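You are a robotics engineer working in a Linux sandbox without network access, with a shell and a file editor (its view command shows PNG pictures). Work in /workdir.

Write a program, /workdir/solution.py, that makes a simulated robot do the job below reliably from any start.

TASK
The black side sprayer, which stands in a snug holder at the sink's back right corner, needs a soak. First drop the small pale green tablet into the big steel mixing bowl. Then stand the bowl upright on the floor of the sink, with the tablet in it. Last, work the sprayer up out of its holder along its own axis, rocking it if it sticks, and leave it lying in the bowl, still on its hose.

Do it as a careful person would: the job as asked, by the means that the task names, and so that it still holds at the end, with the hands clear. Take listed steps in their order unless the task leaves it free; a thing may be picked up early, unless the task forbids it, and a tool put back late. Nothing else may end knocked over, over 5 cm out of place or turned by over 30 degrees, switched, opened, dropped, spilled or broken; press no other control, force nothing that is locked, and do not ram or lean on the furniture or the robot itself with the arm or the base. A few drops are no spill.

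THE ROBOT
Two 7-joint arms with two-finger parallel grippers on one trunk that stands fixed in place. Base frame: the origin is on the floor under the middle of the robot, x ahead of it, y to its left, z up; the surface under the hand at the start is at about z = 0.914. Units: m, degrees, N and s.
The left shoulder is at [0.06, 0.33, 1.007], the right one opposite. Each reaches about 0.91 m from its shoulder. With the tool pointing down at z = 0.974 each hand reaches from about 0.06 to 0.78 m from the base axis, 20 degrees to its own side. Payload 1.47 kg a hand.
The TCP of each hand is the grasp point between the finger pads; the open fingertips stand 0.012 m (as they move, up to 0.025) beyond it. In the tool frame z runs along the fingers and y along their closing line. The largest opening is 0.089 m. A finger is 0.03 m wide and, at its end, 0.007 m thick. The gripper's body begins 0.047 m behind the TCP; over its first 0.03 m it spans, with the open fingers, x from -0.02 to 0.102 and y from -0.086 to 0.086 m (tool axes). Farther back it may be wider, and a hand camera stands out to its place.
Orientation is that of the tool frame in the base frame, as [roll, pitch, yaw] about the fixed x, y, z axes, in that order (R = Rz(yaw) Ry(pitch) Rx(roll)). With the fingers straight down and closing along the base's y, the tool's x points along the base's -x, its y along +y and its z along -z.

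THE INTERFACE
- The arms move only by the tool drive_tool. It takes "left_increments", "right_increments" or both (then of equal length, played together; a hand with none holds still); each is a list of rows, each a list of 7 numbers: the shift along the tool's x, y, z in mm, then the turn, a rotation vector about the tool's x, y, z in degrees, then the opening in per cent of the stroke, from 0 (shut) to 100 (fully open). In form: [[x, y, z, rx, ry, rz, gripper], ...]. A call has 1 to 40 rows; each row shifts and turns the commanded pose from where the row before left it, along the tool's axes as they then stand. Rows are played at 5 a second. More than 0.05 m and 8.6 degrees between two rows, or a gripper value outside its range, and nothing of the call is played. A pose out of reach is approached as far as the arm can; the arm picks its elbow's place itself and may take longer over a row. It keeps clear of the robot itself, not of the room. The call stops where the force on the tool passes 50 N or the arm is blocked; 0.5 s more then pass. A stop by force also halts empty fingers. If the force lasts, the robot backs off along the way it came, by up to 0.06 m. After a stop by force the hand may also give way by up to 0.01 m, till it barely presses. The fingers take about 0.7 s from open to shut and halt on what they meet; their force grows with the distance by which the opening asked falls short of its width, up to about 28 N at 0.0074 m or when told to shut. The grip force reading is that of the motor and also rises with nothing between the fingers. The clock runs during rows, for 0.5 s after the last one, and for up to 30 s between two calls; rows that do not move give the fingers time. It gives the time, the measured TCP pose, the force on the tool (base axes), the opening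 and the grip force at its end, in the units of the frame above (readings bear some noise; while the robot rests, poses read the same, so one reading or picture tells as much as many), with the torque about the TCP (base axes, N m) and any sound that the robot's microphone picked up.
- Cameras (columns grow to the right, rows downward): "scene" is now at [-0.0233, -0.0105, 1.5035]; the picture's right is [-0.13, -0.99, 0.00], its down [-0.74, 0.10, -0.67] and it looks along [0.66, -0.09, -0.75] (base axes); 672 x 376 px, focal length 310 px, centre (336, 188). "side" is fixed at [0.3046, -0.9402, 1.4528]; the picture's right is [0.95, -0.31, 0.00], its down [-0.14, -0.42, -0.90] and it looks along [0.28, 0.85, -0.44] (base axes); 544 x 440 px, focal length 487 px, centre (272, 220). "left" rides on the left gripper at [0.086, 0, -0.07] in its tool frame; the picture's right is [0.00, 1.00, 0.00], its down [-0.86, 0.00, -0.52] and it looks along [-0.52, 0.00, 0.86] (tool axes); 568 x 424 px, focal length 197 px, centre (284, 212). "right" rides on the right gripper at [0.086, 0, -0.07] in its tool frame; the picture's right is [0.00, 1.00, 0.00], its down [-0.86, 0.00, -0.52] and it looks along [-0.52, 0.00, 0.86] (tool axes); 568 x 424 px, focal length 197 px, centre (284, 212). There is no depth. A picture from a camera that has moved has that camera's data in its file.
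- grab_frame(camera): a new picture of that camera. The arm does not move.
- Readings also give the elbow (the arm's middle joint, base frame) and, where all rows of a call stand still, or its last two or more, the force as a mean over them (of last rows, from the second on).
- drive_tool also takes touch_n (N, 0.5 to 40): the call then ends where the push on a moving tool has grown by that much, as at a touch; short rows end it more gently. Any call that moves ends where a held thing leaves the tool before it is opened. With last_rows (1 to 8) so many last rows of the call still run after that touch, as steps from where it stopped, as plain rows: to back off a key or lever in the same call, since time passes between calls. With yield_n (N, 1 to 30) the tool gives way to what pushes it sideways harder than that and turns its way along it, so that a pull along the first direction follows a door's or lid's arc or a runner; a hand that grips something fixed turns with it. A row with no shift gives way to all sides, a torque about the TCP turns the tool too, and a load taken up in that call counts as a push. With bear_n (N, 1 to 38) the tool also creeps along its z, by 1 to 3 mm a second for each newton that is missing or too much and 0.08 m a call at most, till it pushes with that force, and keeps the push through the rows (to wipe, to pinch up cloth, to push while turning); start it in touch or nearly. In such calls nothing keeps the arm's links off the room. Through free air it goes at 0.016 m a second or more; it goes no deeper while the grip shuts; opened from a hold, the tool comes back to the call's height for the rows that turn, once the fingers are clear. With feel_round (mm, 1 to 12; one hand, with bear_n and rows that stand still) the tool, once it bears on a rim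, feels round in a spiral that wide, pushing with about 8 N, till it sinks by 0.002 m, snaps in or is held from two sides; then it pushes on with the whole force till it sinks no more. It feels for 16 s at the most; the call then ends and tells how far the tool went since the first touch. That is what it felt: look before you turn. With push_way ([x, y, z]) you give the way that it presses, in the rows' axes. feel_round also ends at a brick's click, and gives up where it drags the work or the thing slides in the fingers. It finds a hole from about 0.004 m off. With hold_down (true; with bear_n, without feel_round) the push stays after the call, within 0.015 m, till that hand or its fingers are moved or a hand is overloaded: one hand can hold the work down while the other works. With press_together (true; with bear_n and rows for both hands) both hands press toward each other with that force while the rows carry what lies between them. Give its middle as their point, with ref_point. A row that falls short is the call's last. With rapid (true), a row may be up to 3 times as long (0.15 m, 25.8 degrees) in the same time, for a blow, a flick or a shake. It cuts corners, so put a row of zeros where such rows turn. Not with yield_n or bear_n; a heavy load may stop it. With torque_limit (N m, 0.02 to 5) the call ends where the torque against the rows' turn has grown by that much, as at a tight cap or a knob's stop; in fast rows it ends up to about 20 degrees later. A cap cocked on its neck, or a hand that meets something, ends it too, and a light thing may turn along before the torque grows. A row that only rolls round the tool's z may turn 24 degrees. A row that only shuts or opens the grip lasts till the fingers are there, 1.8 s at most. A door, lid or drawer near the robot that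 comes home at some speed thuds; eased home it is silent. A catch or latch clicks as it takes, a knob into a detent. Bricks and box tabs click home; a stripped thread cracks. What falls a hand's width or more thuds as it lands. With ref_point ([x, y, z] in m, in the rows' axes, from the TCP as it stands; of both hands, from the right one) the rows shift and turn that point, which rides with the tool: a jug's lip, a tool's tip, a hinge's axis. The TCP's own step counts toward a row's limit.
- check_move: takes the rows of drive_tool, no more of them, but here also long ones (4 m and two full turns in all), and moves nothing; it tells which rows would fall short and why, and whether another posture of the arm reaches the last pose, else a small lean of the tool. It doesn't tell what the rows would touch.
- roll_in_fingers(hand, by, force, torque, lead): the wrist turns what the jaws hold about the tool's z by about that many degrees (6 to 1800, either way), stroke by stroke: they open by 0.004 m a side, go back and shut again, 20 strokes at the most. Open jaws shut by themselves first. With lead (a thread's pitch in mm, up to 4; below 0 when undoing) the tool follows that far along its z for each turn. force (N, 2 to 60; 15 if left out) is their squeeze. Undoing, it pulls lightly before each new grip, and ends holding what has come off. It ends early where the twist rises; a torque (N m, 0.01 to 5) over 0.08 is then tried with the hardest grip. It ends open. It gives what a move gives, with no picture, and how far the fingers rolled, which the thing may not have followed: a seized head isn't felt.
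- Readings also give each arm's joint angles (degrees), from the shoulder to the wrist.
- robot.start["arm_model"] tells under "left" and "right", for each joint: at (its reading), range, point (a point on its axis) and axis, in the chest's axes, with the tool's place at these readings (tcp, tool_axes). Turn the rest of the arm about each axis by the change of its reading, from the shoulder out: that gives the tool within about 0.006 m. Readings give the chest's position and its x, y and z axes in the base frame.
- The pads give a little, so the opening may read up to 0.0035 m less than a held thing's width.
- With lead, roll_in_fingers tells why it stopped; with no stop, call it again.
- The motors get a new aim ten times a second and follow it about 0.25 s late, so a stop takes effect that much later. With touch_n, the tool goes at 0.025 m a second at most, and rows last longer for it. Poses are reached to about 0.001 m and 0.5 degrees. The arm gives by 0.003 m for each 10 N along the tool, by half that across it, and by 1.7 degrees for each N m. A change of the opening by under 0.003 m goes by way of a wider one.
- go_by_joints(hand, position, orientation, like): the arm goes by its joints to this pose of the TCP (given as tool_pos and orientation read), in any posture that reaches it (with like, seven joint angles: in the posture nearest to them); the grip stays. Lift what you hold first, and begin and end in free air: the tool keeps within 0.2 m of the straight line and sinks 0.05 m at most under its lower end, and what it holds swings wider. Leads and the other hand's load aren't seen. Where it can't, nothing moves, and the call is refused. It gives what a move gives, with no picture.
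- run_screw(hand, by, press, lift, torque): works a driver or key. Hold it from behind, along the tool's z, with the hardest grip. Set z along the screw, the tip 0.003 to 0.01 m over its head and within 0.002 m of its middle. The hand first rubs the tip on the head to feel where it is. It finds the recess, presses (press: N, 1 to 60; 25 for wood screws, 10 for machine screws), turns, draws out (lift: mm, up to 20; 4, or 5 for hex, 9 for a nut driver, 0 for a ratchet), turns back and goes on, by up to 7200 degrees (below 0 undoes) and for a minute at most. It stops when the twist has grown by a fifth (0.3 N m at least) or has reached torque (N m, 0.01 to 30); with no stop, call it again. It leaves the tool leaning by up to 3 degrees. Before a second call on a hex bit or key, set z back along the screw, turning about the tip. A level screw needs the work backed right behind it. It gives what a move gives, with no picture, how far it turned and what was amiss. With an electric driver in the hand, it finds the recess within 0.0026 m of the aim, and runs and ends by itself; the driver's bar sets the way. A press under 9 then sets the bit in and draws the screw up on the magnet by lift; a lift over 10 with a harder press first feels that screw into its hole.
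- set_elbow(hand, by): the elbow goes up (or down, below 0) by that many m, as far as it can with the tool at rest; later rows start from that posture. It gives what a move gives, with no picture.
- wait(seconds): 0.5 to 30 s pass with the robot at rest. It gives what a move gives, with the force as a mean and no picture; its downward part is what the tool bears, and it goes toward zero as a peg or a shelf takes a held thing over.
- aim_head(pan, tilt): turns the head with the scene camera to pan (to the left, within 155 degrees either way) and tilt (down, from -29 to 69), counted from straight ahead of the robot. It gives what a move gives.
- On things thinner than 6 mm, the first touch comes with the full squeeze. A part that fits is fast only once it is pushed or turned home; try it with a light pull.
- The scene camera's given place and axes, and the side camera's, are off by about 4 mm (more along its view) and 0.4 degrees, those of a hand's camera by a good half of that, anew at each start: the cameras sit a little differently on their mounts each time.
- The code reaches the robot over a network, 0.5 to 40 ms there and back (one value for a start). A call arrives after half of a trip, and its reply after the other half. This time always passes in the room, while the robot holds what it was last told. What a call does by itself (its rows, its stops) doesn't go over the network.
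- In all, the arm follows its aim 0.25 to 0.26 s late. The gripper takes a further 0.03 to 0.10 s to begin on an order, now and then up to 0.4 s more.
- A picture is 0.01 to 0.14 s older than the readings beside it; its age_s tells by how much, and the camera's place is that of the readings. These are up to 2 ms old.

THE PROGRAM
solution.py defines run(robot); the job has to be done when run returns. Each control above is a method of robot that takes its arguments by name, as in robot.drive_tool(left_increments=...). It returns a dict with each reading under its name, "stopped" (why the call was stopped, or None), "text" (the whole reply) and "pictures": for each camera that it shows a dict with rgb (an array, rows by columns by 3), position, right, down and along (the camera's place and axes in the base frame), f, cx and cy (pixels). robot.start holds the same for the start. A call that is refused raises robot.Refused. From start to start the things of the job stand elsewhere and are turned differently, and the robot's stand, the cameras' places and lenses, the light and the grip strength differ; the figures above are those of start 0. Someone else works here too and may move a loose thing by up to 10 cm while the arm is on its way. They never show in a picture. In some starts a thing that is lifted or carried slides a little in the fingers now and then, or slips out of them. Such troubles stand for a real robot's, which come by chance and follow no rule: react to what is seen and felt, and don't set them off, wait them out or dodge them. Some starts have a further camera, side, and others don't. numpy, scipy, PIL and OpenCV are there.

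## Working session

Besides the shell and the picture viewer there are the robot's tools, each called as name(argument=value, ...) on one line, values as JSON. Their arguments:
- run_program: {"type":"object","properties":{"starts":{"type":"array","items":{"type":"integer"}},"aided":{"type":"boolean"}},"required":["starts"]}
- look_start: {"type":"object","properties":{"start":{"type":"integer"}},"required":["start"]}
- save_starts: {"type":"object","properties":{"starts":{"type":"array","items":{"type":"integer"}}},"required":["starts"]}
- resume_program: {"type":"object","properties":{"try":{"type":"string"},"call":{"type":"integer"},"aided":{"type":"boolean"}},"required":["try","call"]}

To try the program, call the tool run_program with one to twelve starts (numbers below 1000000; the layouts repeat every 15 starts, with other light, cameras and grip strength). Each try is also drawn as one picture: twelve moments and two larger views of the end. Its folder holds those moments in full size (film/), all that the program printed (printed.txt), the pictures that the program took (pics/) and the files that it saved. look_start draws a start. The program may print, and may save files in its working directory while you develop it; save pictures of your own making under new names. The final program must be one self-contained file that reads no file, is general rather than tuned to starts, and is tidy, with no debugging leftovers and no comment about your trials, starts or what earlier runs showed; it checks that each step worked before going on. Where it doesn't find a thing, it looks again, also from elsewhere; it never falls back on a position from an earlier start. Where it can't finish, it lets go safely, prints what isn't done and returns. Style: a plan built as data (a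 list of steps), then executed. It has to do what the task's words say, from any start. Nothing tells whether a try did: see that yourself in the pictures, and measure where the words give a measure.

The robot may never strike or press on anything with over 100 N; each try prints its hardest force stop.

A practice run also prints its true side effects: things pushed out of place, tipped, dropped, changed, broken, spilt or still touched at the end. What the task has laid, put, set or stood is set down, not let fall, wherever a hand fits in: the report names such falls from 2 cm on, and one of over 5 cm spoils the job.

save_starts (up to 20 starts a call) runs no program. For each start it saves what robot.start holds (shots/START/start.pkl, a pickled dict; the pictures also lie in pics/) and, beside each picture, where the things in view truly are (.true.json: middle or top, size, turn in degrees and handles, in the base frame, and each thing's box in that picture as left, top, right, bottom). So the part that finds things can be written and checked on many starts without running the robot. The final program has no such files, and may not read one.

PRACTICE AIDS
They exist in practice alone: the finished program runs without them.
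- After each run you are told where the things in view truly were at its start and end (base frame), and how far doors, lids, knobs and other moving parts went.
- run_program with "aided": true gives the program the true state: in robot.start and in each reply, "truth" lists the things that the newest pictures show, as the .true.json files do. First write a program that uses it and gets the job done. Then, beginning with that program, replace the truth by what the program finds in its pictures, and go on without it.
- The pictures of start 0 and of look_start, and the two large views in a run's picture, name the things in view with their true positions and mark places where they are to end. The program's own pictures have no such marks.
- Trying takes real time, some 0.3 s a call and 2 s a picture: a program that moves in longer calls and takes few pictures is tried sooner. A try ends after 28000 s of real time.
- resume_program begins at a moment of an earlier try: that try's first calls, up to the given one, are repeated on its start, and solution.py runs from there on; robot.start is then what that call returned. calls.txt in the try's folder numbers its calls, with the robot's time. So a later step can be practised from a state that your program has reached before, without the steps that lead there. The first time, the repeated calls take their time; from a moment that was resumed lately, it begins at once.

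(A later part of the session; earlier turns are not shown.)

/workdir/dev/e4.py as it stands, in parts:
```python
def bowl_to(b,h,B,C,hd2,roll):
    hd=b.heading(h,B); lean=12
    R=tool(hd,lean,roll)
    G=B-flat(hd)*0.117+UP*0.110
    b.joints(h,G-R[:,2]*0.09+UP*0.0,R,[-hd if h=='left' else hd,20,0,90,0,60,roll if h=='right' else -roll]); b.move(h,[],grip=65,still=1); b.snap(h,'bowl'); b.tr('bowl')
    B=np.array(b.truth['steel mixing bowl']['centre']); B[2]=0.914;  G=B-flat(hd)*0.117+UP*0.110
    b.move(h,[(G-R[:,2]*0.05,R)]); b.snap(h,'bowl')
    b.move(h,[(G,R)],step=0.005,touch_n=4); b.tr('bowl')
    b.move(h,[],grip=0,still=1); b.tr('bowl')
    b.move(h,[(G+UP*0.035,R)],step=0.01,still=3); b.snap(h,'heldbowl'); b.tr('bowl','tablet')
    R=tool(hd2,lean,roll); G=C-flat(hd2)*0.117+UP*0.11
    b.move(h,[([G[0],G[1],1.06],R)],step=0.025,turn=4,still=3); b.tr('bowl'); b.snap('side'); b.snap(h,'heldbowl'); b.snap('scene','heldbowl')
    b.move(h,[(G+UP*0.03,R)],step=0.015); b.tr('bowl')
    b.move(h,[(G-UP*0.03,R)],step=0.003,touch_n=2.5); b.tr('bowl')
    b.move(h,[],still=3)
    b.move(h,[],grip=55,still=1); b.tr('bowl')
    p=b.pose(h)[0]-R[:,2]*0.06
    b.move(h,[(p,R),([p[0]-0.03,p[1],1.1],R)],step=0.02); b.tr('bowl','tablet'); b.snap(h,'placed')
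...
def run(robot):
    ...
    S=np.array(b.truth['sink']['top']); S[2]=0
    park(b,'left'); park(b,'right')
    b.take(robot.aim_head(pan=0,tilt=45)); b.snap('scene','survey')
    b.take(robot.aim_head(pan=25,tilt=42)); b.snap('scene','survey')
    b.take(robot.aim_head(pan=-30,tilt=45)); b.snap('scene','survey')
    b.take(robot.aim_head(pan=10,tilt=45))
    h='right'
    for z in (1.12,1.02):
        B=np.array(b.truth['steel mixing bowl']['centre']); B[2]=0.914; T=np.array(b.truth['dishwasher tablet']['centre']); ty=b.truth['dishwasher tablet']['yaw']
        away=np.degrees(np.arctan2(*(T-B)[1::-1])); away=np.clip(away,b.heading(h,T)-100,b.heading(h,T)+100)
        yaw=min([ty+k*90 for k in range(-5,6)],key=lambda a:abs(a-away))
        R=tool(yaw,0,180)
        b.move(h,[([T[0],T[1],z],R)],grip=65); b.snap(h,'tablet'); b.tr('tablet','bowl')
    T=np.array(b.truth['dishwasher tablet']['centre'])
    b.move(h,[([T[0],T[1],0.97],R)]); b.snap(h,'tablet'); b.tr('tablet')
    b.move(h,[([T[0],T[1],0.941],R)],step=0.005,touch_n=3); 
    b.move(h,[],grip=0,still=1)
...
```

```bash
cd /workdir/runs; ls; cat 006*/log.txt | tr -d ',' | sed 's/steel mixing //; s/dishwasher //; s/    TRUE/  /; s/the force on the tool changed.*//'
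```

```text
002_start7
003_start7
004_start7
005_start7
006_start0
006_start1
006_start11
006_start12
006_start3
006_start4
3.4 l 249.9 549.9 1249.6 | -180 0 49 F 0.0 0.7 -1.3 T 0.01 0.00 -0.01 w88.9 J -46 -24 -2 92 -1 112 1 joints
7.0 r 249.4 -550.4 1250.0 | -180 -0 -50 F -1.0 -0.6 -0.4 T -0.01 0.00 -0.02 w88.9 J -46 -25 -2 92 -1 112 1 joints
15.5 r 603.7 -493.5 1119.8 | -180 0 -68 F 0.2 0.3 0.3 T 0.01 -0.01 0.00 w57.8 J -28 23 17 63 -6 96 55  err 0.0018
   tablet [0.602 -0.494 0.921] yaw -158.0 tilt 0 [0.914 0.929] 
   bowl [0.554 -0.243 0.976] yaw -42.0 tilt 0 [0.914 1.039] 
17.0 r 600.7 -494.2 1019.8 | 180 0 -68 F 0.1 -0.9 1.1 T 0.01 -0.01 0.01 w57.8 J -33 18 19 86 -6 77 55  err 0.0013
   tablet [0.602 -0.494 0.921] yaw -158.0 tilt 0 [0.914 0.929] 
   bowl [0.554 -0.243 0.976] yaw -42.0 tilt 0 [0.914 1.039] 
18.3 r 601.8 -494.2 968.9 | 180 0 -68 F -0.5 -0.1 0.5 T -0.01 0.01 -0.01 w57.8 J -32 19 19 93 -7 69 55  err 0.0011
   tablet [0.602 -0.494 0.921] yaw -158.0 tilt 0 [0.914 0.929] 
20.0 r 602.1 -492.9 942.5 | 180 -0 -68 F 0.5 -0.1 0.2 T -0.01 0.02 -0.02 w57.8 J -32 20 18 96 -7 65 56  err 0.0019
21.1 r 602.1 -492.9 942.5 | 180 -0 -68 F -0.3 0.3 -0.1 T -0.04 0.03 -0.06 w34.3 J -32 20 18 96 -7 65 56 
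22.8 r 601.0 -493.6 1089.4 | -180 -0 -68 F 0.1 -0.2 -0.3 T 0.01 0.01 0.00 w34.3 J -30 20 17 73 -6 89 54  err 0.0012
   tablet [0.601 -0.495 1.068] yaw -158.0 tilt 0 [1.061 1.076] 
25.2 r 550.1 -235.3 1094.6 | -180 -0 -68 F 0.0 -0.3 -0.3 T 0.03 0.00 -0.01 w34.3 J -14 5 26 91 -2 85 80  err 0.0017
   tablet [0.55 -0.236 1.074] yaw -158.0 tilt 0 [1.066 1.081] 
   bowl [0.554 -0.243 0.976] yaw -42.0 tilt 0 [0.914 1.039] 
27.5 r 550.4 -232.6 968.0 | -180 -0 -68 F -0.3 0.3 -0.1 T 0.03 0.04 0.03 w34.3 J -13 6 25 110 -3 64 81  err 0.0015
29.5 r 549.8 -233.7 946.5 | 180 -0 -68 F 0.0 0.8 -0.8 T 0.00 0.00 0.00 w34.3 J -19 8 32 112 -5 61 83  err 0.0225 stopped in row 8 (right hand): 
   tablet [0.55 -0.234 0.926] yaw -158.0 tilt 0 [0.918 0.933] 
   bowl [0.554 -0.243 0.976] yaw -42.0 tilt 0 [0.914 1.039] 
30.2 r 549.8 -233.8 949.7 | -180 0 -68 F 0.4 -0.5 -0.2 T -0.02 -0.01 0.02 w34.3 J -20 8 32 112 -4 62 82  err 0.0002
31.1 r 549.8 -233.8 949.7 | -180 0 -68 F 0.0 -0.1 -0.5 T -0.02 0.01 0.01 w49.1 J -20 8 32 112 -4 62 82 
33.0 r 549.8 -235.1 1114.1 | 180 -0 -68 F 0.6 0.8 0.0 T 0.00 0.00 0.04 w49.1 J -18 6 31 86 -3 89 81  err 0.0014
   tablet [0.55 -0.235 0.925] yaw -158.0 tilt 0 [0.918 0.933] 
   bowl [0.554 -0.243 0.976] yaw -42.0 tilt 0 [0.914 1.039] 
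35.5 r 249.3 -549.8 1250.4 | 180 -0 -49 F 0.2 0.3 0.0 T 0.04 0.00 0.00 w49.1 J -46 -25 -2 92 -1 112 1 joints
38.2 l 464.8 -141.1 1111.6 | 168 -0 41 F 0.3 0.1 0.9 T 0.02 0.00 -0.04 w88.9 J -86 -44 96 67 50 91 67 joints
39.3 l 465.3 -140.3 1112.0 | 168 -0 41 F -0.6 -0.1 -0.2 T 0.02 0.01 0.02 w57.9 J -85 -44 96 67 50 91 67 
   bowl [0.554 -0.243 0.976] yaw -42.0 tilt 0 [0.914 1.039] 
40.5 l 471.6 -147.2 1072.9 | 168 -0 41 F -0.4 -0.8 -0.4 T 0.01 0.00 0.02 w57.9 J -84 -46 97 72 52 86 65  err 0.0010
43.0 l 477.0 -153.4 1024.0 | 168 0 40 F 0.7 0.4 0.3 T 0.00 0.00 0.01 w57.9 J -83 -49 99 77 54 81 63  err 0.0012
   bowl [0.554 -0.243 0.976] yaw -42.0 tilt 0 [0.914 1.039] 
44.8 l 476.6 -153.7 1024.1 | 168 0 40 F 0.0 -0.4 -0.1 T 0.11 0.06 0.02 w14.1 J -83 -49 99 77 54 81 63 
   bowl [0.56 -0.245 0.977] yaw -40.0 tilt 1 [0.913 1.041] 
47.1 l 477.0 -153.9 1059.5 | 168 0 41 F 0.1 -0.2 -2.7 T 0.34 0.33 0.03 w14.1 J -85 -48 98 72 53 85 65  err 0.0009
   tablet [0.557 -0.237 0.963] yaw -155.0 tilt 1 [0.955 0.97] 
   bowl [0.561 -0.245 1.014] yaw -39.0 tilt 1 [0.95 1.078] 
53.3 l 578.5 411.0 1061.9 | 168 -0 20 F -0.6 1.2 -3.7 T 0.37 0.17 0.02 w14.1 J -131 -22 103 92 33 85 -10  err 0.0026
   bowl [0.626 0.297 1.015] yaw -60.0 tilt 0 [0.953 1.078] 
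57.6 l 580.1 408.5 832.8 | 168 -0 20 F -0.6 0.3 -4.1 T 0.41 0.15 0.02 w14.1 J -139 -36 119 113 52 60 -27  err 0.0026
   bowl [0.627 0.294 0.786] yaw -60.0 tilt 0 [0.722 0.85] 
60.6 l 579.0 409.9 803.6 | 168 -0 20 F -0.6 0.0 -2.0 T 0.29 0.06 -0.06 w14.1 J -141 -39 122 113 56 57 -30  err 0.0286 stopped in row 13 (left hand): 
   bowl [0.626 0.295 0.758] yaw -60.0 tilt 0 [0.695 0.82] 
62.5 l 579.1 410.1 803.4 | 168 -0 20 F -0.9 0.9 -0.6 T 0.22 0.07 -0.03 w14.1 J -142 -39 122 113 56 58 -30 
63.6 l 578.3 410.1 802.6 | 168 -0 20 F -0.6 0.0 -0.5 T -0.01 -0.02 -0.01 w49.4 J -141 -39 122 113 56 57 -30 
   bowl [0.626 0.295 0.757] yaw -61.0 tilt 0 [0.695 0.82] 
67.7 l 547.0 420.7 1100.1 | 168 0 20 F -0.3 -0.1 -0.5 T 0.01 0.01 0.02 w49.4 J -122 -17 94 92 29 90 -10  err 0.0032
   tablet [0.625 0.304 0.706] yaw -176.0 tilt 0 [0.699 0.714] 
   bowl [0.626 0.295 0.757] yaw -61.0 tilt 0 [0.695 0.82] 
70.2 l 596.0 264.6 1025.3 | 180 0 70 F -0.4 0.4 0.9 T -0.02 0.02 -0.03 w66.6 J -113 -41 94 90 41 88 50  err 0.0005
74.5 l 716.9 174.3 1086.8 | 180 72 166 F -0.2 0.5 -0.4 T -0.03 0.03 0.00 w66.6 J -40 20 55 102 -144 8 -51 joints
75.2 l 716.9 174.3 1086.3 | 180 72 167 F 0.4 0.3 -0.2 T 0.01 0.01 -0.01 w66.6 J -40 20 55 102 -144 8 -51 
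76.9 l 800.0 236.3 1034.6 | -180 72 167 F -0.1 -0.5 -0.5 T 0.02 -0.04 0.01 w66.6 J -34 40 48 84 -150 5 -59  err 0.0011
79.2 l 846.6 145.2 1014.2 | 180 72 166 F -0.6 0.1 -0.1 T 0.00 0.02 0.00 w66.6 J -14 48 35 70 -134 8 -70  err 0.0013
82.5 l 900.8 132.1 995.1 | 180 72 166 F 0.0 -0.2 -0.1 T 0.02 0.02 -0.02 w66.6 J -5 63 28 49 -106 3 -98  err 0.0016
84.7 l 901.8 131.8 995.4 | 180 72 166 F 0.1 0.3 0.8 T 0.05 0.00 0.00 w35.6 J -4 64 28 48 -106 3 -99 
   side sprayer [0.918 0.139 0.999] yaw -90.0 tilt 0 [0.914 1.084] 
86.4 l 901.8 131.3 1010.4 | 180 72 166 F 0.1 0.3 -1.6 T 0.01 0.02 0.01 w35.6 J -5 62 29 49 -101 4 -104  err 0.0005
   side sprayer [0.918 0.139 1.014] yaw -90.0 tilt 1 [0.929 1.099] 
88.2 l 901.2 131.9 1025.7 | 180 72 166 F 0.3 0.4 -1.9 T 0.01 -0.01 0.03 w35.6 J -6 61 30 51 -97 5 -109  err 0.0009
   side sprayer [0.917 0.139 1.029] yaw -90.0 tilt 1 [0.944 1.114] 
89.8 l 900.7 130.5 1040.9 | 180 72 166 F -0.8 0.3 -2.0 T -0.03 -0.01 -0.01 w35.6 J -6 60 31 51 -93 6 -114  err 0.0015
   side sprayer [0.917 0.138 1.044] yaw -90.0 tilt 1 [0.959 1.129] 
91.6 l 901.3 131.6 1055.3 | 180 72 166 F -0.2 -0.1 -1.7 T 0.00 0.01 -0.01 w35.6 J -7 60 33 52 -89 7 -118  err 0.0014
   side sprayer [0.918 0.139 1.059] yaw -90.0 tilt 1 [0.974 1.144] 
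95.9 l 824.1 148.7 1305.3 | 178 85 165 F -0.2 -0.7 -2.8 T 0.00 0.00 0.00 w35.6 J -16 35 40 64 -80 6 -121  err 0.0008
   side sprayer [0.839 0.156 1.312] yaw -90.0 tilt 13 [1.22 1.403] 
99.6 l 659.8 210.4 1240.9 | -115 53 -124 F 0.6 0.4 -2.3 T 0.00 -0.07 0.07 w35.6 J -107 14 115 112 -82 -1 -76  err 0.0010
   side sprayer [0.677 0.222 1.241] yaw -78.0 tilt 36 [1.153 1.328] 
103.7 l 599.8 279.5 1079.4 | -140 6 -98 F 1.3 -0.1 -1.0 T -0.03 -0.12 0.16 w35.6 J -109 26 122 126 -50 35 -59  err 0.0008
   side sprayer [0.602 0.293 1.063] yaw -4.0 tilt 60 [0.983 1.144] 
107.5 l 616.9 312.4 935.6 | 180 -20 -65 F 0.4 0.0 -1.6 T -0.06 -0.08 -0.02 w35.6 J -67 34 73 109 -18 52 -55  err 0.0011
   side sprayer [0.605 0.314 0.918] yaw 28.0 tilt 78 [0.862 0.974] 
110.4 l 626.4 294.7 833.3 | -180 -28 -65 F -0.1 -0.4 -0.7 T -0.11 -0.09 0.06 w35.6 J -61 45 63 115 -23 34 -57  err 0.0018
   side sprayer [0.616 0.291 0.817] yaw 23.0 tilt 97 [0.768 0.867] 
114.6 l 629.7 287.7 769.9 | 180 -28 -65 F 1.1 -1.0 0.5 T -0.11 -0.02 0.15 w35.6 J -54 51 54 114 -26 27 -56  err 0.0349 stopped in row 18 (left hand): 
115.7 l 629.9 288.1 770.1 | 180 -28 -65 F 1.5 0.3 0.5 T -0.14 0.03 0.14 w35.6 J -54 51 54 114 -26 27 -56 
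   bowl [0.626 0.295 0.757] yaw -61.0 tilt 0 [0.695 0.82] 
   side sprayer [0.622 0.282 0.76] yaw 20.0 tilt 120 [0.685 0.836] 
116.6 l 630.5 287.9 769.8 | 180 -28 -65 F 1.2 -0.3 -0.4 T -0.11 0.04 0.13 w35.6 J -54 51 54 114 -26 27 -56  err 0.0349 stopped in row 2 (left hand): 
117.7 l 630.4 287.9 769.7 | 180 -28 -65 F 2.1 -0.7 -0.3 T -0.08 0.05 0.16 w35.6 J -54 51 54 114 -26 27 -56 
   bowl [0.626 0.295 0.757] yaw -61.0 tilt 0 [0.695 0.82] 
   side sprayer [0.622 0.282 0.76] yaw 20.0 tilt 119 [0.685 0.835] 
118.6 l 630.9 287.8 769.7 | 180 -28 -65 F 1.4 1.3 -0.1 T -0.13 0.01 0.11 w35.6 J -54 51 54 114 -26 27 -56  err 0.0348 stopped in row 2 (left hand): 
119.7 l 630.1 288.2 769.6 | 180 -28 -65 F 2.0 -0.3 0.2 T -0.11 0.03 0.12 w35.6 J -54 51 54 114 -26 27 -56 
   bowl [0.626 0.295 0.757] yaw -61.0 tilt 0 [0.695 0.82] 
   side sprayer [0.622 0.282 0.76] yaw 21.0 tilt 119 [0.685 0.835] 
121.2 l 630.2 288.3 769.7 | 180 -28 -65 F 0.0 0.1 0.8 T -0.04 0.00 0.01 w62.4 J -54 51 54 114 -26 27 -56 
   bowl [0.626 0.295 0.757] yaw -61.0 tilt 0 [0.695 0.82] 
   side sprayer [0.629 0.291 0.767] yaw 78.0 tilt 127 [0.682 0.852] 
   sprayer trigger [0.582 0.306 0.776] yaw None tilt None None -0.0
124.9 l 591.6 368.4 964.9 | -180 0 -65 F 0.6 -0.6 0.1 T 0.00 0.01 0.01 w62.4 J -60 24 65 101 -24 70 -53  err 0.0011
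   tablet [0.631 0.306 0.706] yaw 178.0 tilt 0 [0.699 0.714] 
   bowl [0.626 0.295 0.757] yaw -61.0 tilt 0 [0.695 0.82] 
   side sprayer [0.628 0.29 0.768] yaw 73.0 tilt 128 [0.682 0.853] 
   sprayer trigger [0.583 0.309 0.776] yaw None tilt None None -0.0
127.0 l 525.5 374.4 1116.2 | -180 0 -65 F 0.2 -0.5 -0.1 T -0.03 -0.01 0.01 w62.4 J -84 -7 74 94 6 87 -76  err 0.0014
129.2 l 249.7 549.9 1249.8 | 180 -0 49 F 0.5 0.3 -0.6 T -0.01 0.02 0.00 w62.4 J -47 -25 -1 92 -1 112 1 joints
3.5 l 250.0 550.2 1250.0 | 180 0 49 F -0.1 -0.5 -1.4 T -0.02 0.00 0.04 w89.0 J -46 -24 -2 92 -1 112 1 joints
6.9 r 250.2 -550.4 1250.0 | -180 0 -49 F -0.2 0.5 0.3 T -0.01 0.02 -0.02 w88.7 J -46 -24 -2 92 -1 112 1 joints
16.0 r 367.6 -505.6 1119.1 | 180 -0 -138 F -0.6 -0.1 0.4 T 0.01 -0.02 -0.01 w57.9 J -61 -26 24 114 10 90 98  err 0.0022
   tablet [0.369 -0.507 0.921] yaw 42.0 tilt 0 [0.914 0.929] 
   bowl [0.555 -0.159 0.976] yaw -42.0 tilt 0 [0.914 1.039] 
17.5 r 369.9 -506.5 1020.3 | 180 0 -138 F 0.4 -0.9 0.7 T 0.00 0.01 -0.01 w57.9 J -62 -27 26 131 12 74 97  err 0.0011
   tablet [0.369 -0.507 0.921] yaw 42.0 tilt 0 [0.914 0.929] 
   bowl [0.555 -0.159 0.976] yaw -42.0 tilt 0 [0.914 1.039] 
18.8 r 368.2 -508.3 970.8 | 180 0 -138 F 0.0 -0.1 0.3 T 0.02 0.01 0.01 w57.9 J -61 -25 28 138 12 65 97  err 0.0017
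   tablet [0.369 -0.507 0.921] yaw 42.0 tilt 0 [0.914 0.929] 
20.6 r 369.4 -507.5 941.0 | -180 -0 -138 F 0.3 -0.9 0.8 T -0.02 0.00 0.00 w57.9 J -61 -23 29 142 12 59 98  err 0.0006
21.7 r 369.4 -507.4 940.8 | -180 -0 -138 F -0.2 0.3 1.5 T 0.00 0.01 -0.03 w24.0 J -61 -23 29 142 12 59 98 
23.4 r 368.2 -507.1 1089.0 | -180 0 -138 F 0.1 0.2 0.0 T 0.01 -0.01 -0.02 w24.0 J -62 -27 24 120 11 85 97  err 0.0013
   tablet [0.369 -0.507 1.07] yaw 42.0 tilt 1 [1.062 1.078] 
26.5 r 563.9 -153.3 1095.3 | 180 0 -138 F -0.9 -0.3 -0.4 T 0.01 0.00 -0.02 w24.0 J -32 23 67 80 -21 90 171  err 0.0022
   tablet [0.564 -0.153 1.076] yaw 42.0 tilt 1 [1.069 1.084] 
   bowl [0.555 -0.159 0.976] yaw -42.0 tilt 0 [0.914 1.039] 
28.9 r 561.3 -152.2 969.8 | 180 0 -138 F 0.6 -0.1 -0.4 T 0.00 -0.01 0.00 w24.0 J -34 22 63 101 -21 69 172  err 0.0014
31.0 r 563.5 -152.6 944.8 | -180 -0 -138 F 0.5 0.8 0.0 T -0.01 0.01 -0.01 w24.0 J -33 24 60 103 -23 66 173  err 0.0208 stopped in row 8 (right hand): 
   tablet [0.564 -0.152 0.926] yaw 42.0 tilt 1 [0.918 0.933] 
   bowl [0.555 -0.159 0.976] yaw -42.0 tilt 0 [0.914 1.039] 
31.7 r 563.3 -152.3 947.9 | 180 0 -138 F -0.3 0.1 -0.2 T 0.01 0.05 0.00 w24.0 J -32 23 59 103 -21 66 172  err 0.0004
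32.8 r 563.4 -152.7 947.7 | 180 0 -138 F -0.7 0.3 -0.2 T -0.01 -0.02 -0.01 w49.0 J -32 23 59 103 -21 66 172 
34.9 r 562.6 -150.9 1113.3 | 180 0 -138 F 0.1 1.1 -0.1 T 0.01 -0.03 -0.04 w49.0 J -26 21 60 77 -18 92 169  err 0.0016
   tablet [0.564 -0.153 0.925] yaw 42.0 tilt 0 [0.918 0.933] 
   bowl [0.555 -0.159 0.976] yaw -42.0 tilt 0 [0.914 1.039] 
38.9 r 249.3 -549.9 1249.8 | -180 -0 -49 F 0.5 -0.1 -0.2 T 0.00 0.01 0.00 w49.0 J -45 -25 -2 92 -1 112 2 joints
41.2 l 458.1 -64.3 1111.4 | 168 -0 45 F 1.1 -0.2 0.1 T 0.01 -0.02 0.01 w89.0 J -72 -46 79 85 52 91 60 joints
42.3 l 458.6 -63.7 1112.2 | 168 0 45 F -0.1 0.0 -0.5 T -0.01 0.00 0.03 w57.9 J -72 -45 79 85 52 91 60 
   bowl [0.555 -0.159 0.976] yaw -42.0 tilt 0 [0.914 1.039] 
43.6 l 463.6 -69.1 1072.1 | 168 0 45 F -0.5 -1.0 -0.3 T 0.00 -0.03 0.02 w57.9 J -71 -48 81 90 54 86 58  err 0.0012
46.1 l 472.0 -77.6 1025.0 | 168 -0 45 F 0.4 0.0 -1.1 T 0.01 -0.01 0.04 w57.9 J -72 -50 85 94 56 81 57  err 0.0013
   bowl [0.555 -0.159 0.976] yaw -42.0 tilt 0 [0.914 1.039] 
47.3 l 471.3 -78.2 1024.7 | 168 -0 45 F -0.7 -0.7 -0.3 T -0.01 0.02 -0.07 w16.1 J -72 -50 85 94 56 81 57 
   bowl [0.561 -0.165 0.977] yaw -41.0 tilt 0 [0.914 1.04] 
49.6 l 472.4 -75.6 1058.9 | 168 0 46 F -0.5 0.5 -2.5 T 0.30 0.33 0.03 w16.1 J -73 -49 84 90 55 85 59  err 0.0013
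   tablet [0.572 -0.155 0.96] yaw 43.0 tilt 0 [0.953 0.968] 
   bowl [0.563 -0.161 1.011] yaw -40.0 tilt 0 [0.948 1.075] 
55.3 l 431.3 410.9 1059.8 | 168 -0 20 F -0.7 -1.2 -3.5 T 0.39 0.17 -0.06 w16.6 J -67 -26 38 121 28 84 -17  err 0.0016
   bowl [0.475 0.294 1.012] yaw -66.0 tilt 0 [0.949 1.076] 
59.3 l 430.4 409.4 835.6 | 168 0 20 F -1.2 0.2 -3.4 T 0.40 0.16 0.01 w16.6 J -66 -6 50 146 26 41 -17  err 0.0009
   bowl [0.475 0.293 0.788] yaw -66.0 tilt 1 [0.723 0.852] 
62.3 l 429.8 408.8 805.3 | 168 0 20 F -0.3 0.5 -2.6 T 0.33 0.08 0.01 w16.0 J -66 0 50 148 22 33 -15  err 0.0303 stopped in row 12 (left hand): 
   bowl [0.474 0.292 0.758] yaw -66.0 tilt 0 [0.694 0.821] 
63.4 l 429.9 408.9 805.4 | 168 0 20 F -0.2 -0.3 -3.5 T 0.31 0.09 -0.01 w16.0 J -66 0 50 148 22 33 -14 
64.5 l 430.1 408.0 805.4 | 168 0 20 F 0.1 0.4 0.4 T -0.03 0.01 -0.03 w48.9 J -66 0 50 148 22 33 -14 
   bowl [0.474 0.292 0.757] yaw -67.0 tilt 0 [0.695 0.82] 
68.4 l 397.0 420.6 1099.9 | 168 0 20 F -0.2 0.4 1.1 T -0.01 0.04 0.01 w48.9 J -65 -30 30 119 26 92 -18  err 0.0015
   tablet [0.485 0.294 0.706] yaw 17.0 tilt 0 [0.699 0.714] 
   bowl [0.474 0.292 0.757] yaw -67.0 tilt 0 [0.695 0.82] 
70.9 l 442.2 261.0 1023.7 | -180 0 70 F -0.6 0.4 -0.1 T -0.03 -0.02 0.03 w66.8 J -71 -47 59 122 39 88 45  err 0.0024
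75.2 l 569.1 183.5 1086.2 | 180 72 164 F 0.4 -0.3 0.0 T 0.02 0.01 0.02 w66.8 J -64 -28 61 147 -42 -42 -128 joints
75.9 l 569.2 183.5 1086.5 | -180 72 164 F 0.8 -0.2 -0.1 T -0.01 0.00 -0.04 w66.8 J -64 -28 61 147 -42 -42 -128 
77.4 l 655.2 241.7 1035.2 | -180 72 164 F 0.9 0.3 0.7 T 0.01 -0.01 0.01 w66.8 J -121 -24 111 133 -39 -51 -136  err 0.0004
79.0 l 697.6 147.3 1013.2 | -180 72 164 F 0.3 0.0 -0.1 T 0.00 -0.03 -0.01 w66.8 J -118 -35 119 123 -26 -44 -134  err 0.0008
81.9 l 752.1 131.1 994.8 | -180 72 164 F -0.6 0.1 -0.6 T -0.01 -0.03 0.01 w66.8 J -128 -44 125 109 -27 -41 -128  err 0.0002
83.4 l 752.2 130.1 994.5 | 180 72 164 F 0.8 -0.6 -0.8 T -0.06 -0.02 -0.01 w35.6 J -127 -45 125 109 -26 -42 -128 
   side sprayer [0.768 0.138 0.999] yaw -90.0 tilt 0 [0.914 1.083] 
85.2 l 752.2 130.7 1010.0 | 180 72 164 F 0.4 0.9 -2.0 T 0.01 -0.02 0.00 w35.6 J -127 -42 124 109 -28 -40 -127  err 0.0008
   side sprayer [0.768 0.138 1.014] yaw -90.0 tilt 0 [0.929 1.099] 
86.9 l 752.2 131.3 1025.3 | 180 72 164 F -0.7 -0.1 -2.3 T -0.02 0.00 -0.01 w35.6 J -128 -40 126 109 -30 -38 -128  err 0.0007
   side sprayer [0.768 0.139 1.029] yaw -90.0 tilt 0 [0.945 1.114] 
< truncated lines 173-512 >
... 72 173 F -0.4 0.3 -1.1 T -0.03 0.02 0.00 w35.9 J 29 29 -28 117 -14 -37 -158  err 0.0004
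   side sprayer [0.768 0.239 1.014] yaw -90.0 tilt 0 [0.929 1.098] 
90.9 l 752.8 231.2 1024.8 | -179 72 173 F -0.6 0.7 -1.8 T 0.03 -0.02 0.00 w35.9 J 29 27 -28 117 -15 -35 -157  err 0.0005
   side sprayer [0.768 0.239 1.029] yaw -90.0 tilt 0 [0.944 1.113] 
92.6 l 752.3 231.8 1040.6 | -179 72 173 F 0.5 0.2 -1.6 T 0.04 0.02 0.01 w35.9 J 29 25 -28 116 -16 -33 -157  err 0.0011
   side sprayer [0.768 0.24 1.044] yaw -90.0 tilt 0 [0.96 1.129] 
94.3 l 751.2 231.4 1055.2 | -179 72 173 F 0.6 0.6 -1.2 T 0.02 0.01 0.01 w35.9 J 29 23 -28 116 -17 -31 -157  err 0.0012
   side sprayer [0.767 0.239 1.059] yaw -90.0 tilt 0 [0.974 1.144] 
99.6 l 675.9 241.4 1305.6 | 178 85 170 F -0.5 0.0 -1.8 T -0.01 0.03 0.00 w35.9 J 95 16 -110 104 -70 -26 -98  err 0.0033
   side sprayer [0.69 0.249 1.313] yaw -90.0 tilt 13 [1.222 1.403] 
103.2 l 509.3 309.3 1239.9 | -115 52 -118 F 1.2 0.5 -2.4 T 0.04 -0.14 0.13 w35.9 J 113 39 -151 130 -88 -54 -50  err 0.0010
   side sprayer [0.524 0.321 1.238] yaw -78.0 tilt 33 [1.151 1.326] 
107.4 l 449.3 379.2 1079.2 | -140 6 -97 F 0.5 0.2 -0.9 T -0.02 -0.08 0.21 w35.9 J 92 38 -138 128 -118 -63 13  err 0.0013
   side sprayer [0.451 0.39 1.064] yaw -8.0 tilt 66 [0.989 1.139] 
111.1 l 463.2 411.4 935.8 | -180 -20 -65 F -0.8 -0.1 -0.6 T -0.05 -0.05 0.04 w35.9 J 29 39 -76 108 -123 -80 49  err 0.0009
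   side sprayer [0.452 0.412 0.92] yaw 25.0 tilt 86 [0.878 0.963] 
114.1 l 472.5 392.8 835.0 | 180 -28 -65 F 0.5 0.9 -0.4 T -0.11 -0.05 0.11 w35.9 J 18 45 -61 116 -109 -74 35  err 0.0005
   side sprayer [0.462 0.391 0.819] yaw 24.0 tilt 95 [0.774 0.864] 
118.0 l 474.3 386.7 777.6 | -180 -28 -65 F 1.7 -1.3 -0.2 T -0.18 0.00 0.23 w35.9 J 15 50 -55 118 -102 -70 28  err 0.0427 stopped in row 17 (left hand): 
119.2 l 474.2 387.1 778.1 | -180 -28 -65 F 1.9 0.3 0.9 T -0.19 -0.06 0.25 w35.9 J 15 50 -55 118 -102 -70 28 
   bowl [0.472 0.393 0.757] yaw -31.0 tilt 0 [0.695 0.82] 
   side sprayer [0.466 0.383 0.766] yaw 23.0 tilt 110 [0.701 0.831] 
120.5 l 475.0 386.8 770.9 | -180 -28 -65 F 2.7 -1.3 -0.4 T -0.21 -0.03 0.22 w35.9 J 14 51 -54 118 -101 -70 27  err 0.0360 stopped in row 4 (left hand): 
121.6 l 474.9 386.8 771.0 | -180 -28 -65 F 3.1 -0.6 1.6 T -0.20 -0.02 0.26 w35.9 J 14 51 -54 118 -101 -70 27 
   bowl [0.472 0.393 0.757] yaw -31.0 tilt 0 [0.695 0.82] 
   side sprayer [0.467 0.382 0.759] yaw 23.0 tilt 112 [0.693 0.826] 
122.6 l 474.8 386.5 770.5 | -180 -28 -65 F 2.6 -1.1 0.8 T -0.15 0.05 0.15 w35.9 J 14 51 -54 118 -101 -70 27  err 0.0356 stopped in row 2 (left hand): 
123.7 l 474.5 386.8 770.6 | -180 -28 -65 F 3.9 -1.3 1.3 T -0.18 -0.03 0.21 w35.9 J 14 51 -54 118 -101 -70 27 
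   bowl [0.472 0.393 0.757] yaw -31.0 tilt 0 [0.695 0.82] 
   side sprayer [0.466 0.382 0.759] yaw 23.0 tilt 112 [0.692 0.826] 
125.3 l 473.8 387.4 770.1 | -180 -28 -65 F -0.4 -0.2 0.0 T 0.04 0.02 0.04 w62.7 J 14 51 -54 118 -101 -70 27 
   bowl [0.472 0.393 0.757] yaw -31.0 tilt 0 [0.695 0.82] 
   side sprayer [0.476 0.376 0.77] yaw 61.0 tilt 131 [0.684 0.855] 
   sprayer trigger [0.437 0.407 0.773] yaw None tilt None None -0.0
129.1 l 439.0 464.6 965.2 | 180 0 -65 F 0.7 -0.1 -1.0 T -0.04 0.00 0.00 w62.7 J 35 43 -86 101 -136 -80 55  err 0.0012
   tablet [0.481 0.398 0.706] yaw 25.0 tilt 0 [0.699 0.714] 
   bowl [0.472 0.393 0.757] yaw -31.0 tilt 0 [0.695 0.82] 
   side sprayer [0.476 0.376 0.77] yaw 61.0 tilt 131 [0.684 0.856] 
   sprayer trigger [0.437 0.407 0.773] yaw None tilt None None -0.0
131.1 l 372.6 472.8 1114.2 | 180 0 -66 F 0.2 -0.3 0.3 T 0.03 0.02 0.01 w62.7 J 42 30 -99 90 -151 -95 58  err 0.0010
136.1 l 250.2 549.0 1250.5 | -180 -0 49 F -0.1 0.3 0.3 T -0.04 0.03 0.03 w62.7 J -46 -24 -2 92 -1 112 1 joints
3.4 l 249.8 549.9 1250.2 | 180 0 49 F 0.3 0.6 0.5 T 0.01 -0.01 -0.05 w88.6 J -46 -24 -2 92 -1 112 1 joints
6.8 r 249.7 -550.3 1250.1 | 180 -0 -49 F 0.6 -0.4 -0.6 T 0.05 0.02 0.00 w88.8 J -46 -24 -2 92 -1 112 1 joints
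16.4 r 390.7 -512.4 1120.2 | 180 -0 -150 F 0.4 0.3 0.0 T -0.01 -0.04 -0.01 w57.9 J -63 -21 27 110 9 89 112  err 0.0016
   tablet [0.391 -0.514 0.921] yaw 120.0 tilt 0 [0.914 0.929] 
   bowl [0.605 -0.297 0.976] yaw -100.0 tilt 0 [0.914 1.039] 
17.9 r 390.8 -515.0 1018.6 | -180 0 -150 F -0.3 0.1 -0.1 T -0.02 0.00 0.01 w57.9 J -61 -22 27 127 10 72 111  err 0.0017
   tablet [0.391 -0.514 0.921] yaw 120.0 tilt 0 [0.914 0.929] 
   bowl [0.605 -0.297 0.976] yaw -100.0 tilt 0 [0.914 1.039] 
19.3 r 391.6 -514.3 970.2 | -180 0 -150 F 0.1 0.4 -0.6 T 0.01 0.02 0.00 w57.9 J -60 -20 28 134 10 64 112  err 0.0007
   tablet [0.391 -0.514 0.921] yaw 120.0 tilt 0 [0.914 0.929] 
21.0 r 392.1 -512.9 941.1 | -180 0 -150 F 1.1 0.6 0.5 T 0.00 0.03 0.02 w57.9 J -60 -18 29 138 10 59 112  err 0.0016
22.1 r 391.9 -513.0 941.0 | -180 0 -150 F -0.6 0.0 0.6 T -0.04 -0.02 0.03 w34.1 J -60 -18 29 138 10 59 113 
23.9 r 390.0 -514.9 1089.9 | -180 0 -150 F 0.7 0.8 -0.8 T -0.02 0.03 0.02 w34.1 J -62 -22 26 116 10 84 112  err 0.0013
   tablet [0.389 -0.515 1.071] yaw 120.0 tilt 0 [1.063 1.078] 
26.5 r 609.4 -289.4 1096.7 | 180 0 -150 F 0.1 -0.2 -1.2 T -0.02 0.00 -0.03 w34.1 J -36 23 54 75 -18 91 165  err 0.0057
   tablet [0.609 -0.29 1.077] yaw 120.0 tilt 0 [1.07 1.085] 
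   bowl [0.605 -0.297 0.976] yaw -100.0 tilt 0 [0.914 1.039] 
28.9 r 616.3 -293.2 966.0 | -180 -0 -150 F -0.5 0.1 -0.2 T 0.03 -0.02 0.00 w34.1 J -39 25 52 95 -21 71 167  err 0.0042
30.9 r 615.9 -293.5 944.7 | -180 -0 -150 F 0.4 -0.4 0.8 T 0.03 0.03 0.00 w34.1 J -38 26 51 97 -21 68 168  err 0.0209 stopped in row 8 (right hand): 
   tablet [0.615 -0.294 0.926] yaw 120.0 tilt 0 [0.918 0.933] 
   bowl [0.605 -0.297 0.976] yaw -100.0 tilt 0 [0.914 1.039] 
31.6 r 615.8 -293.4 947.8 | -180 -0 -150 F 0.6 -0.1 -0.6 T 0.00 -0.01 -0.02 w34.1 J -38 25 51 97 -21 68 168  err 0.0002
32.7 r 615.8 -293.5 947.9 | -180 -0 -150 F 0.2 0.1 0.2 T 0.01 -0.01 -0.02 w48.8 J -38 25 50 97 -21 68 168 
34.6 r 611.6 -293.5 1114.4 | 180 0 -150 F 0.1 -0.7 0.1 T 0.01 0.03 -0.02 w48.8 J -33 24 52 70 -18 94 165  err 0.0026
   tablet [0.615 -0.294 0.925] yaw 120.0 tilt 0 [0.918 0.933] 
   bowl [0.605 -0.297 0.976] yaw -100.0 tilt 0 [0.914 1.039] 
37.6 r 469.3 -305.2 1111.6 | -168 0 -87 F -0.6 -0.3 0.6 T 0.01 0.02 -0.02 w48.8 J -86 -57 50 114 50 96 49 joints
38.5 r 469.5 -305.1 1111.5 | -168 -0 -86 F 0.6 0.2 0.2 T 0.02 -0.03 -0.05 w58.5 J -86 -57 50 114 50 96 49 
   bowl [0.605 -0.297 0.976] yaw -100.0 tilt 0 [0.914 1.039] 
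39.7 r 476.8 -305.9 1071.6 | -168 -0 -86 F 0.2 -0.1 -0.4 T -0.01 0.01 0.03 w58.5 J -85 -59 54 120 53 92 47  err 0.0021
42.2 r 487.2 -303.2 1026.2 | -168 -0 -86 F -0.1 -0.5 0.1 T -0.03 -0.01 0.02 w58.5 J -85 -61 59 125 57 86 46  err 0.0026
   bowl [0.605 -0.297 0.976] yaw -100.0 tilt 0 [0.914 1.039] 
43.3 r 487.2 -302.9 1025.6 | -168 0 -86 F -0.3 1.7 0.1 T 0.02 0.08 0.10 w16.0 J -85 -60 59 125 57 87 46 
   bowl [0.612 -0.297 0.977] yaw -101.0 tilt 0 [0.914 1.04] 
45.6 r 488.5 -305.1 1059.4 | -168 -0 -87 F 0.3 -0.9 -2.5 T 0.00 0.42 0.01 w16.0 J -86 -59 56 120 54 90 48  err 0.0011
   tablet [0.624 -0.298 0.96] yaw 119.0 tilt 0 [0.952 0.968] 
   bowl [0.613 -0.301 1.011] yaw -101.0 tilt 0 [0.948 1.074] 
48.8 r 477.4 -120.4 1059.8 | -168 0 -64 F -0.5 0.5 -3.6 T -0.18 0.38 -0.02 w16.3 J -73 -61 61 113 60 94 48  err 0.0028
   bowl [0.59 -0.068 1.01] yaw -79.0 tilt 1 [0.946 1.074] 
49.9 r 475.3 -123.6 1054.2 | -168 -0 -63 F 0.1 -0.4 -3.8 T -0.22 0.41 -0.02 w16.3 J -72 -62 61 114 60 93 46  err 0.0013
   bowl [0.588 -0.07 1.005] yaw -78.0 tilt 1 [0.941 1.069] 
52.9 r 474.6 -123.7 1024.9 | -168 -0 -63 F -0.2 -0.2 -1.8 T -0.10 0.27 0.01 w15.9 J -71 -64 63 118 63 90 45  err 0.0309 stopped in row 12 (right hand): 
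   bowl [0.588 -0.07 0.977] yaw -78.0 tilt 0 [0.914 1.04] 
54.0 r 474.6 -123.7 1025.0 | -168 -0 -63 F 0.0 -0.2 -2.3 T -0.10 0.30 0.03 w15.9 J -71 -64 63 118 63 90 45 
54.9 r 474.8 -123.6 1025.1 | -168 -0 -63 F 0.2 -0.2 0.1 T 0.00 0.00 -0.01 w48.6 J -71 -64 63 118 62 90 45 
   bowl [0.588 -0.07 0.976] yaw -78.0 tilt 0 [0.914 1.039] 
56.8 r 432.3 -127.6 1100.2 | -168 -0 -63 F -0.5 0.8 -0.8 T 0.02 -0.02 -0.02 w48.6 J -66 -62 52 114 55 99 48  err 0.0021
   tablet [0.596 -0.064 0.925] yaw 142.0 tilt 0 [0.918 0.933] 
   bowl [0.588 -0.07 0.976] yaw -78.0 tilt 0 [0.914 1.039] 
58.8 r 249.7 -550.0 1249.4 | -180 -0 -49 F -1.3 -0.4 -0.1 T 0.00 0.00 0.02 w48.6 J -46 -25 -2 92 -1 112 1 joints
62.6 l 479.5 11.5 1112.7 | 168 0 53 F -0.5 0.6 1.0 T 0.02 -0.01 0.01 w88.6 J 113 36 -103 94 40 84 64 joints
63.9 l 479.6 11.4 1112.6 | 168 0 53 F -0.3 -0.7 -0.5 T 0.04 0.00 -0.01 w58.1 J 113 36 -103 94 40 84 63 
   bowl [0.588 -0.07 0.976] yaw -78.0 tilt 0 [0.914 1.039] 
65.3 l 487.1 7.9 1073.2 | 168 0 53 F -0.1 -0.2 -0.1 T 0.02 0.01 -0.02 w58.1 J 112 38 -100 99 43 79 62  err 0.0012
68.0 l 494.0 0.5 1022.4 | 168 0 53 F 0.0 1.3 0.4 T -0.01 0.00 0.00 w58.1 J 111 40 -95 104 46 72 60  err 0.0018
   bowl [0.588 -0.07 0.976] yaw -78.0 tilt 0 [0.914 1.039] 
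69.1 l 493.8 0.8 1021.7 | 168 0 53 F -0.3 0.3 0.1 T 0.05 0.06 -0.01 w16.3 J 111 40 -95 104 46 72 60 
   bowl [0.593 -0.074 0.977] yaw -78.0 tilt 0 [0.914 1.039] 
71.4 l 494.1 1.4 1059.0 | 168 -0 53 F 0.2 0.5 -2.8 T 0.21 0.36 0.02 w16.3 J 111 38 -97 100 43 76 61  err 0.0010
   tablet [0.601 -0.068 0.964] yaw 141.0 tilt 0 [0.956 0.972] 
   bowl [0.592 -0.075 1.015] yaw -79.0 tilt 0 [0.951 1.079] 
76.8 l 578.3 459.2 1059.9 | 168 -0 20 F -0.2 0.0 -3.5 T 0.39 0.17 -0.01 w16.3 J 104 -23 -109 90 -10 79 14  err 0.0018
   bowl [0.62 0.342 1.015] yaw -112.0 tilt 0 [0.952 1.078] 
80.7 l 582.4 460.6 833.0 | 168 0 20 F -0.2 0.7 -3.9 T 0.41 0.13 -0.01 w16.3 J 113 -36 -125 111 -23 49 18  err 0.0032
   bowl [0.624 0.344 0.787] yaw -111.0 tilt 1 [0.723 0.851] 
84.0 l 579.8 459.9 802.4 | 168 0 20 F 0.5 0.4 -2.0 T 0.39 0.13 0.00 w16.3 J 114 -39 -127 112 -26 45 19  err 0.0274 stopped in row 14 (left hand): 
   bowl [0.621 0.343 0.758] yaw -112.0 tilt 0 [0.694 0.821] 
85.1 l 580.2 460.2 802.7 | 168 0 20 F 0.9 -0.3 -3.8 T 0.44 0.13 0.03 w16.3 J 114 -39 -127 112 -26 45 19 
86.2 l 580.7 459.9 802.1 | 168 0 20 F 0.1 -0.3 -0.1 T 0.00 0.02 -0.04 w49.3 J 114 -39 -127 112 -26 45 19 
   bowl [0.621 0.343 0.757] yaw -112.0 tilt 0 [0.695 0.82] 
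90.4 l 544.4 471.0 1100.0 | 168 0 20 F 0.4 -0.4 -0.9 T 0.02 0.00 -0.05 w49.3 J 92 -17 -102 90 -5 85 9  err 0.0021
   tablet [0.632 0.343 0.706] yaw 108.0 tilt 0 [0.699 0.714] 
   bowl [0.621 0.343 0.757] yaw -112.0 tilt 0 [0.695 0.82] 
92.9 l 592.6 310.7 1025.7 | 180 -0 70 F -0.3 0.0 0.8 T 0.01 0.00 -0.02 w67.1 J 128 -20 -116 94 -19 77 85  err 0.0029
97.1 l 714.7 213.9 1087.1 | 180 72 169 F -0.6 -0.4 0.7 T 0.03 0.02 0.02 w67.1 J -50 19 61 105 -144 9 -52 joints
97.8 l 715.1 214.2 1086.9 | 180 72 170 F 0.4 -0.3 0.0 T -0.02 -0.02 0.00 w67.1 J -50 19 61 105 -143 9 -52 
99.4 l 792.8 280.2 1033.6 | 180 72 170 F 1.3 0.0 0.4 T -0.01 0.01 0.00 w67.1 J -43 40 53 89 -151 7 -60  err 0.0024
100.9 l 848.4 193.4 1014.9 | 180 72 170 F -0.4 -0.1 0.2 T 0.01 0.02 -0.01 w67.1 J -21 48 40 73 -135 10 -72  err 0.0038
103.8 l 900.3 181.3 994.8 | 180 72 170 F -0.2 -0.1 0.0 T 0.01 0.03 -0.01 w67.1 J -11 61 33 54 -116 6 -92  err 0.0017
105.4 l 900.5 180.9 994.5 | -179 72 172 F 0.1 0.2 0.6 T 0.03 -0.01 -0.02 w35.5 J -11 61 33 54 -117 6 -90 
   side sprayer [0.917 0.189 0.999] yaw -90.0 tilt 0 [0.914 1.084] 
107.1 l 900.3 180.1 1010.2 | -179 72 172 F 0.6 0.6 -1.7 T -0.02 0.01 -0.01 w35.5 J -11 60 32 54 -112 6 -95  err 0.0011
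   side sprayer [0.917 0.188 1.015] yaw -90.0 tilt 0 [0.93 1.099] 
108.8 l 900.4 180.5 1024.8 | -179 72 172 F -0.2 -0.3 -1.8 T -0.03 0.03 -0.01 w35.5 J -11 59 33 55 -107 6 -100  err 0.0006
   side sprayer [0.917 0.188 1.029] yaw -90.0 tilt 0 [0.945 1.114] 
110.5 l 900.6 180.3 1039.8 | -179 72 172 F 0.1 -0.8 -1.7 T 0.01 0.01 0.00 w35.5 J -12 58 33 55 -102 7 -105  err 0.0003
   side sprayer [0.918 0.188 1.044] yaw -90.0 tilt 0 [0.96 1.129] 
112.2 l 900.8 179.7 1055.0 | -179 72 171 F -0.9 0.2 -1.3 T 0.02 0.03 -0.03 w35.5 J -12 57 34 56 -97 8 -110  err 0.0007
   side sprayer [0.918 0.187 1.06] yaw -90.0 tilt 0 [0.975 1.144] 
116.6 l 822.9 196.1 1306.3 | 179 85 169 F -0.1 0.4 -2.0 T -0.02 0.01 0.02 w35.5 J -24 34 45 67 -85 7 -118  err 0.0018
   side sprayer [0.838 0.204 1.314] yaw -90.0 tilt 13 [1.223 1.405] 
120.3 l 660.2 261.3 1238.0 | -115 53 -120 F 1.3 0.7 -1.8 T 0.05 -0.11 0.09 w35.3 J -109 18 114 113 -87 1 -76  err 0.0024
   side sprayer [0.678 0.275 1.239] yaw -78.0 tilt 36 [1.15 1.329] 
124.4 l 599.8 328.5 1080.0 | -140 6 -98 F -0.1 -0.3 -1.6 T -0.05 -0.09 0.14 w35.3 J -110 31 118 126 -52 36 -64  err 0.0015
   side sprayer [0.603 0.345 1.064] yaw -5.0 tilt 57 [0.98 1.148] 
128.2 l 613.8 360.3 935.7 | -180 -20 -65 F -0.7 0.1 -0.5 T -0.03 -0.09 0.03 w35.3 J -73 38 76 108 -23 55 -56  err 0.0017
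   side sprayer [0.601 0.364 0.917] yaw 28.0 tilt 73 [0.856 0.978] 
131.1 l 618.8 342.2 835.6 | 180 -28 -65 F 0.8 0.6 0.3 T -0.14 -0.11 0.10 w35.3 J -69 49 67 114 -27 38 -59  err 0.0024
   side sprayer [0.608 0.341 0.817] yaw 26.0 tilt 90 [0.779 0.856] 
135.2 l 624.1 337.5 773.0 | -180 -28 -65 F 1.5 -1.2 -0.5 T -0.12 0.01 0.16 w35.4 J -63 54 58 114 -31 31 -59  err 0.0382 stopped in row 18 (left hand): 
136.3 l 623.7 337.7 773.6 | -180 -28 -65 F 2.8 -0.4 0.9 T -0.20 -0.02 0.16 w35.4 J -63 54 58 114 -31 31 -59 
   bowl [0.621 0.343 0.757] yaw -112.0 tilt 0 [0.695 0.82] 
   side sprayer [0.615 0.333 0.761] yaw 22.0 tilt 114 [0.691 0.831] 
137.3 l 623.9 337.6 772.6 | -180 -28 -65 F 1.6 -0.2 0.8 T -0.13 0.01 0.18 w35.4 J -63 54 58 114 -30 31 -59  err 0.0378 stopped in row 3 (left hand): 
138.4 l 623.6 338.0 773.0 | 180 -28 -65 F 2.3 -1.3 1.1 T -0.16 -0.02 0.14 w35.4 J -63 54 58 114 -30 31 -59 
   bowl [0.62 0.344 0.757] yaw -112.0 tilt 0 [0.695 0.82] 
   side sprayer [0.615 0.333 0.76] yaw 22.0 tilt 114 [0.69 0.83] 
139.5 l 623.7 336.9 771.7 | 180 -28 -65 F 1.7 -0.4 -0.4 T -0.15 0.00 0.15 w35.4 J -63 54 58 114 -30 31 -59  err 0.0369 stopped in row 3 (left hand): 
140.6 l 623.9 337.7 772.0 | 180 -28 -65 F 2.9 -0.8 0.3 T -0.15 -0.02 0.19 w35.4 J -63 54 58 114 -30 31 -59 
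   bowl [0.62 0.344 0.757] yaw -112.0 tilt 0 [0.695 0.82] 
   side sprayer [0.615 0.332 0.759] yaw 22.0 tilt 114 [0.689 0.829] 
142.0 l 623.4 338.3 771.3 | -180 -28 -65 F 0.0 0.1 1.0 T 0.00 -0.01 -0.01 w62.1 J -63 54 58 114 -30 31 -59 
   bowl [0.62 0.344 0.757] yaw -112.0 tilt 0 [0.695 0.82] 
   side sprayer [0.625 0.326 0.77] yaw 62.0 tilt 132 [0.685 0.855] 
   sprayer trigger [0.586 0.356 0.773] yaw None tilt None None -0.0
145.7 l 589.3 415.1 966.8 | -180 0 -65 F -0.5 -0.2 -0.5 T 0.01 -0.02 -0.01 w62.1 J -66 28 69 100 -27 71 -56  err 0.0028
   tablet [0.631 0.344 0.706] yaw 108.0 tilt 0 [0.699 0.714] 
   bowl [0.62 0.344 0.757] yaw -112.0 tilt 0 [0.695 0.82] 
   side sprayer [0.625 0.326 0.77] yaw 62.0 tilt 132 [0.684 0.856] 
   sprayer trigger [0.586 0.357 0.773] yaw None tilt None None -0.0
147.6 l 518.3 420.9 1115.3 | -180 0 -65 F 0.3 -0.1 0.5 T -0.03 0.04 -0.03 w62.1 J -104 12 101 94 -11 88 -67  err 0.0034
150.3 l 249.6 549.2 1250.5 | 180 0 49 F -0.2 -0.4 -1.0 T -0.01 0.00 -0.04 w62.1 J -47 -24 -2 92 -1 112 1 joints
```

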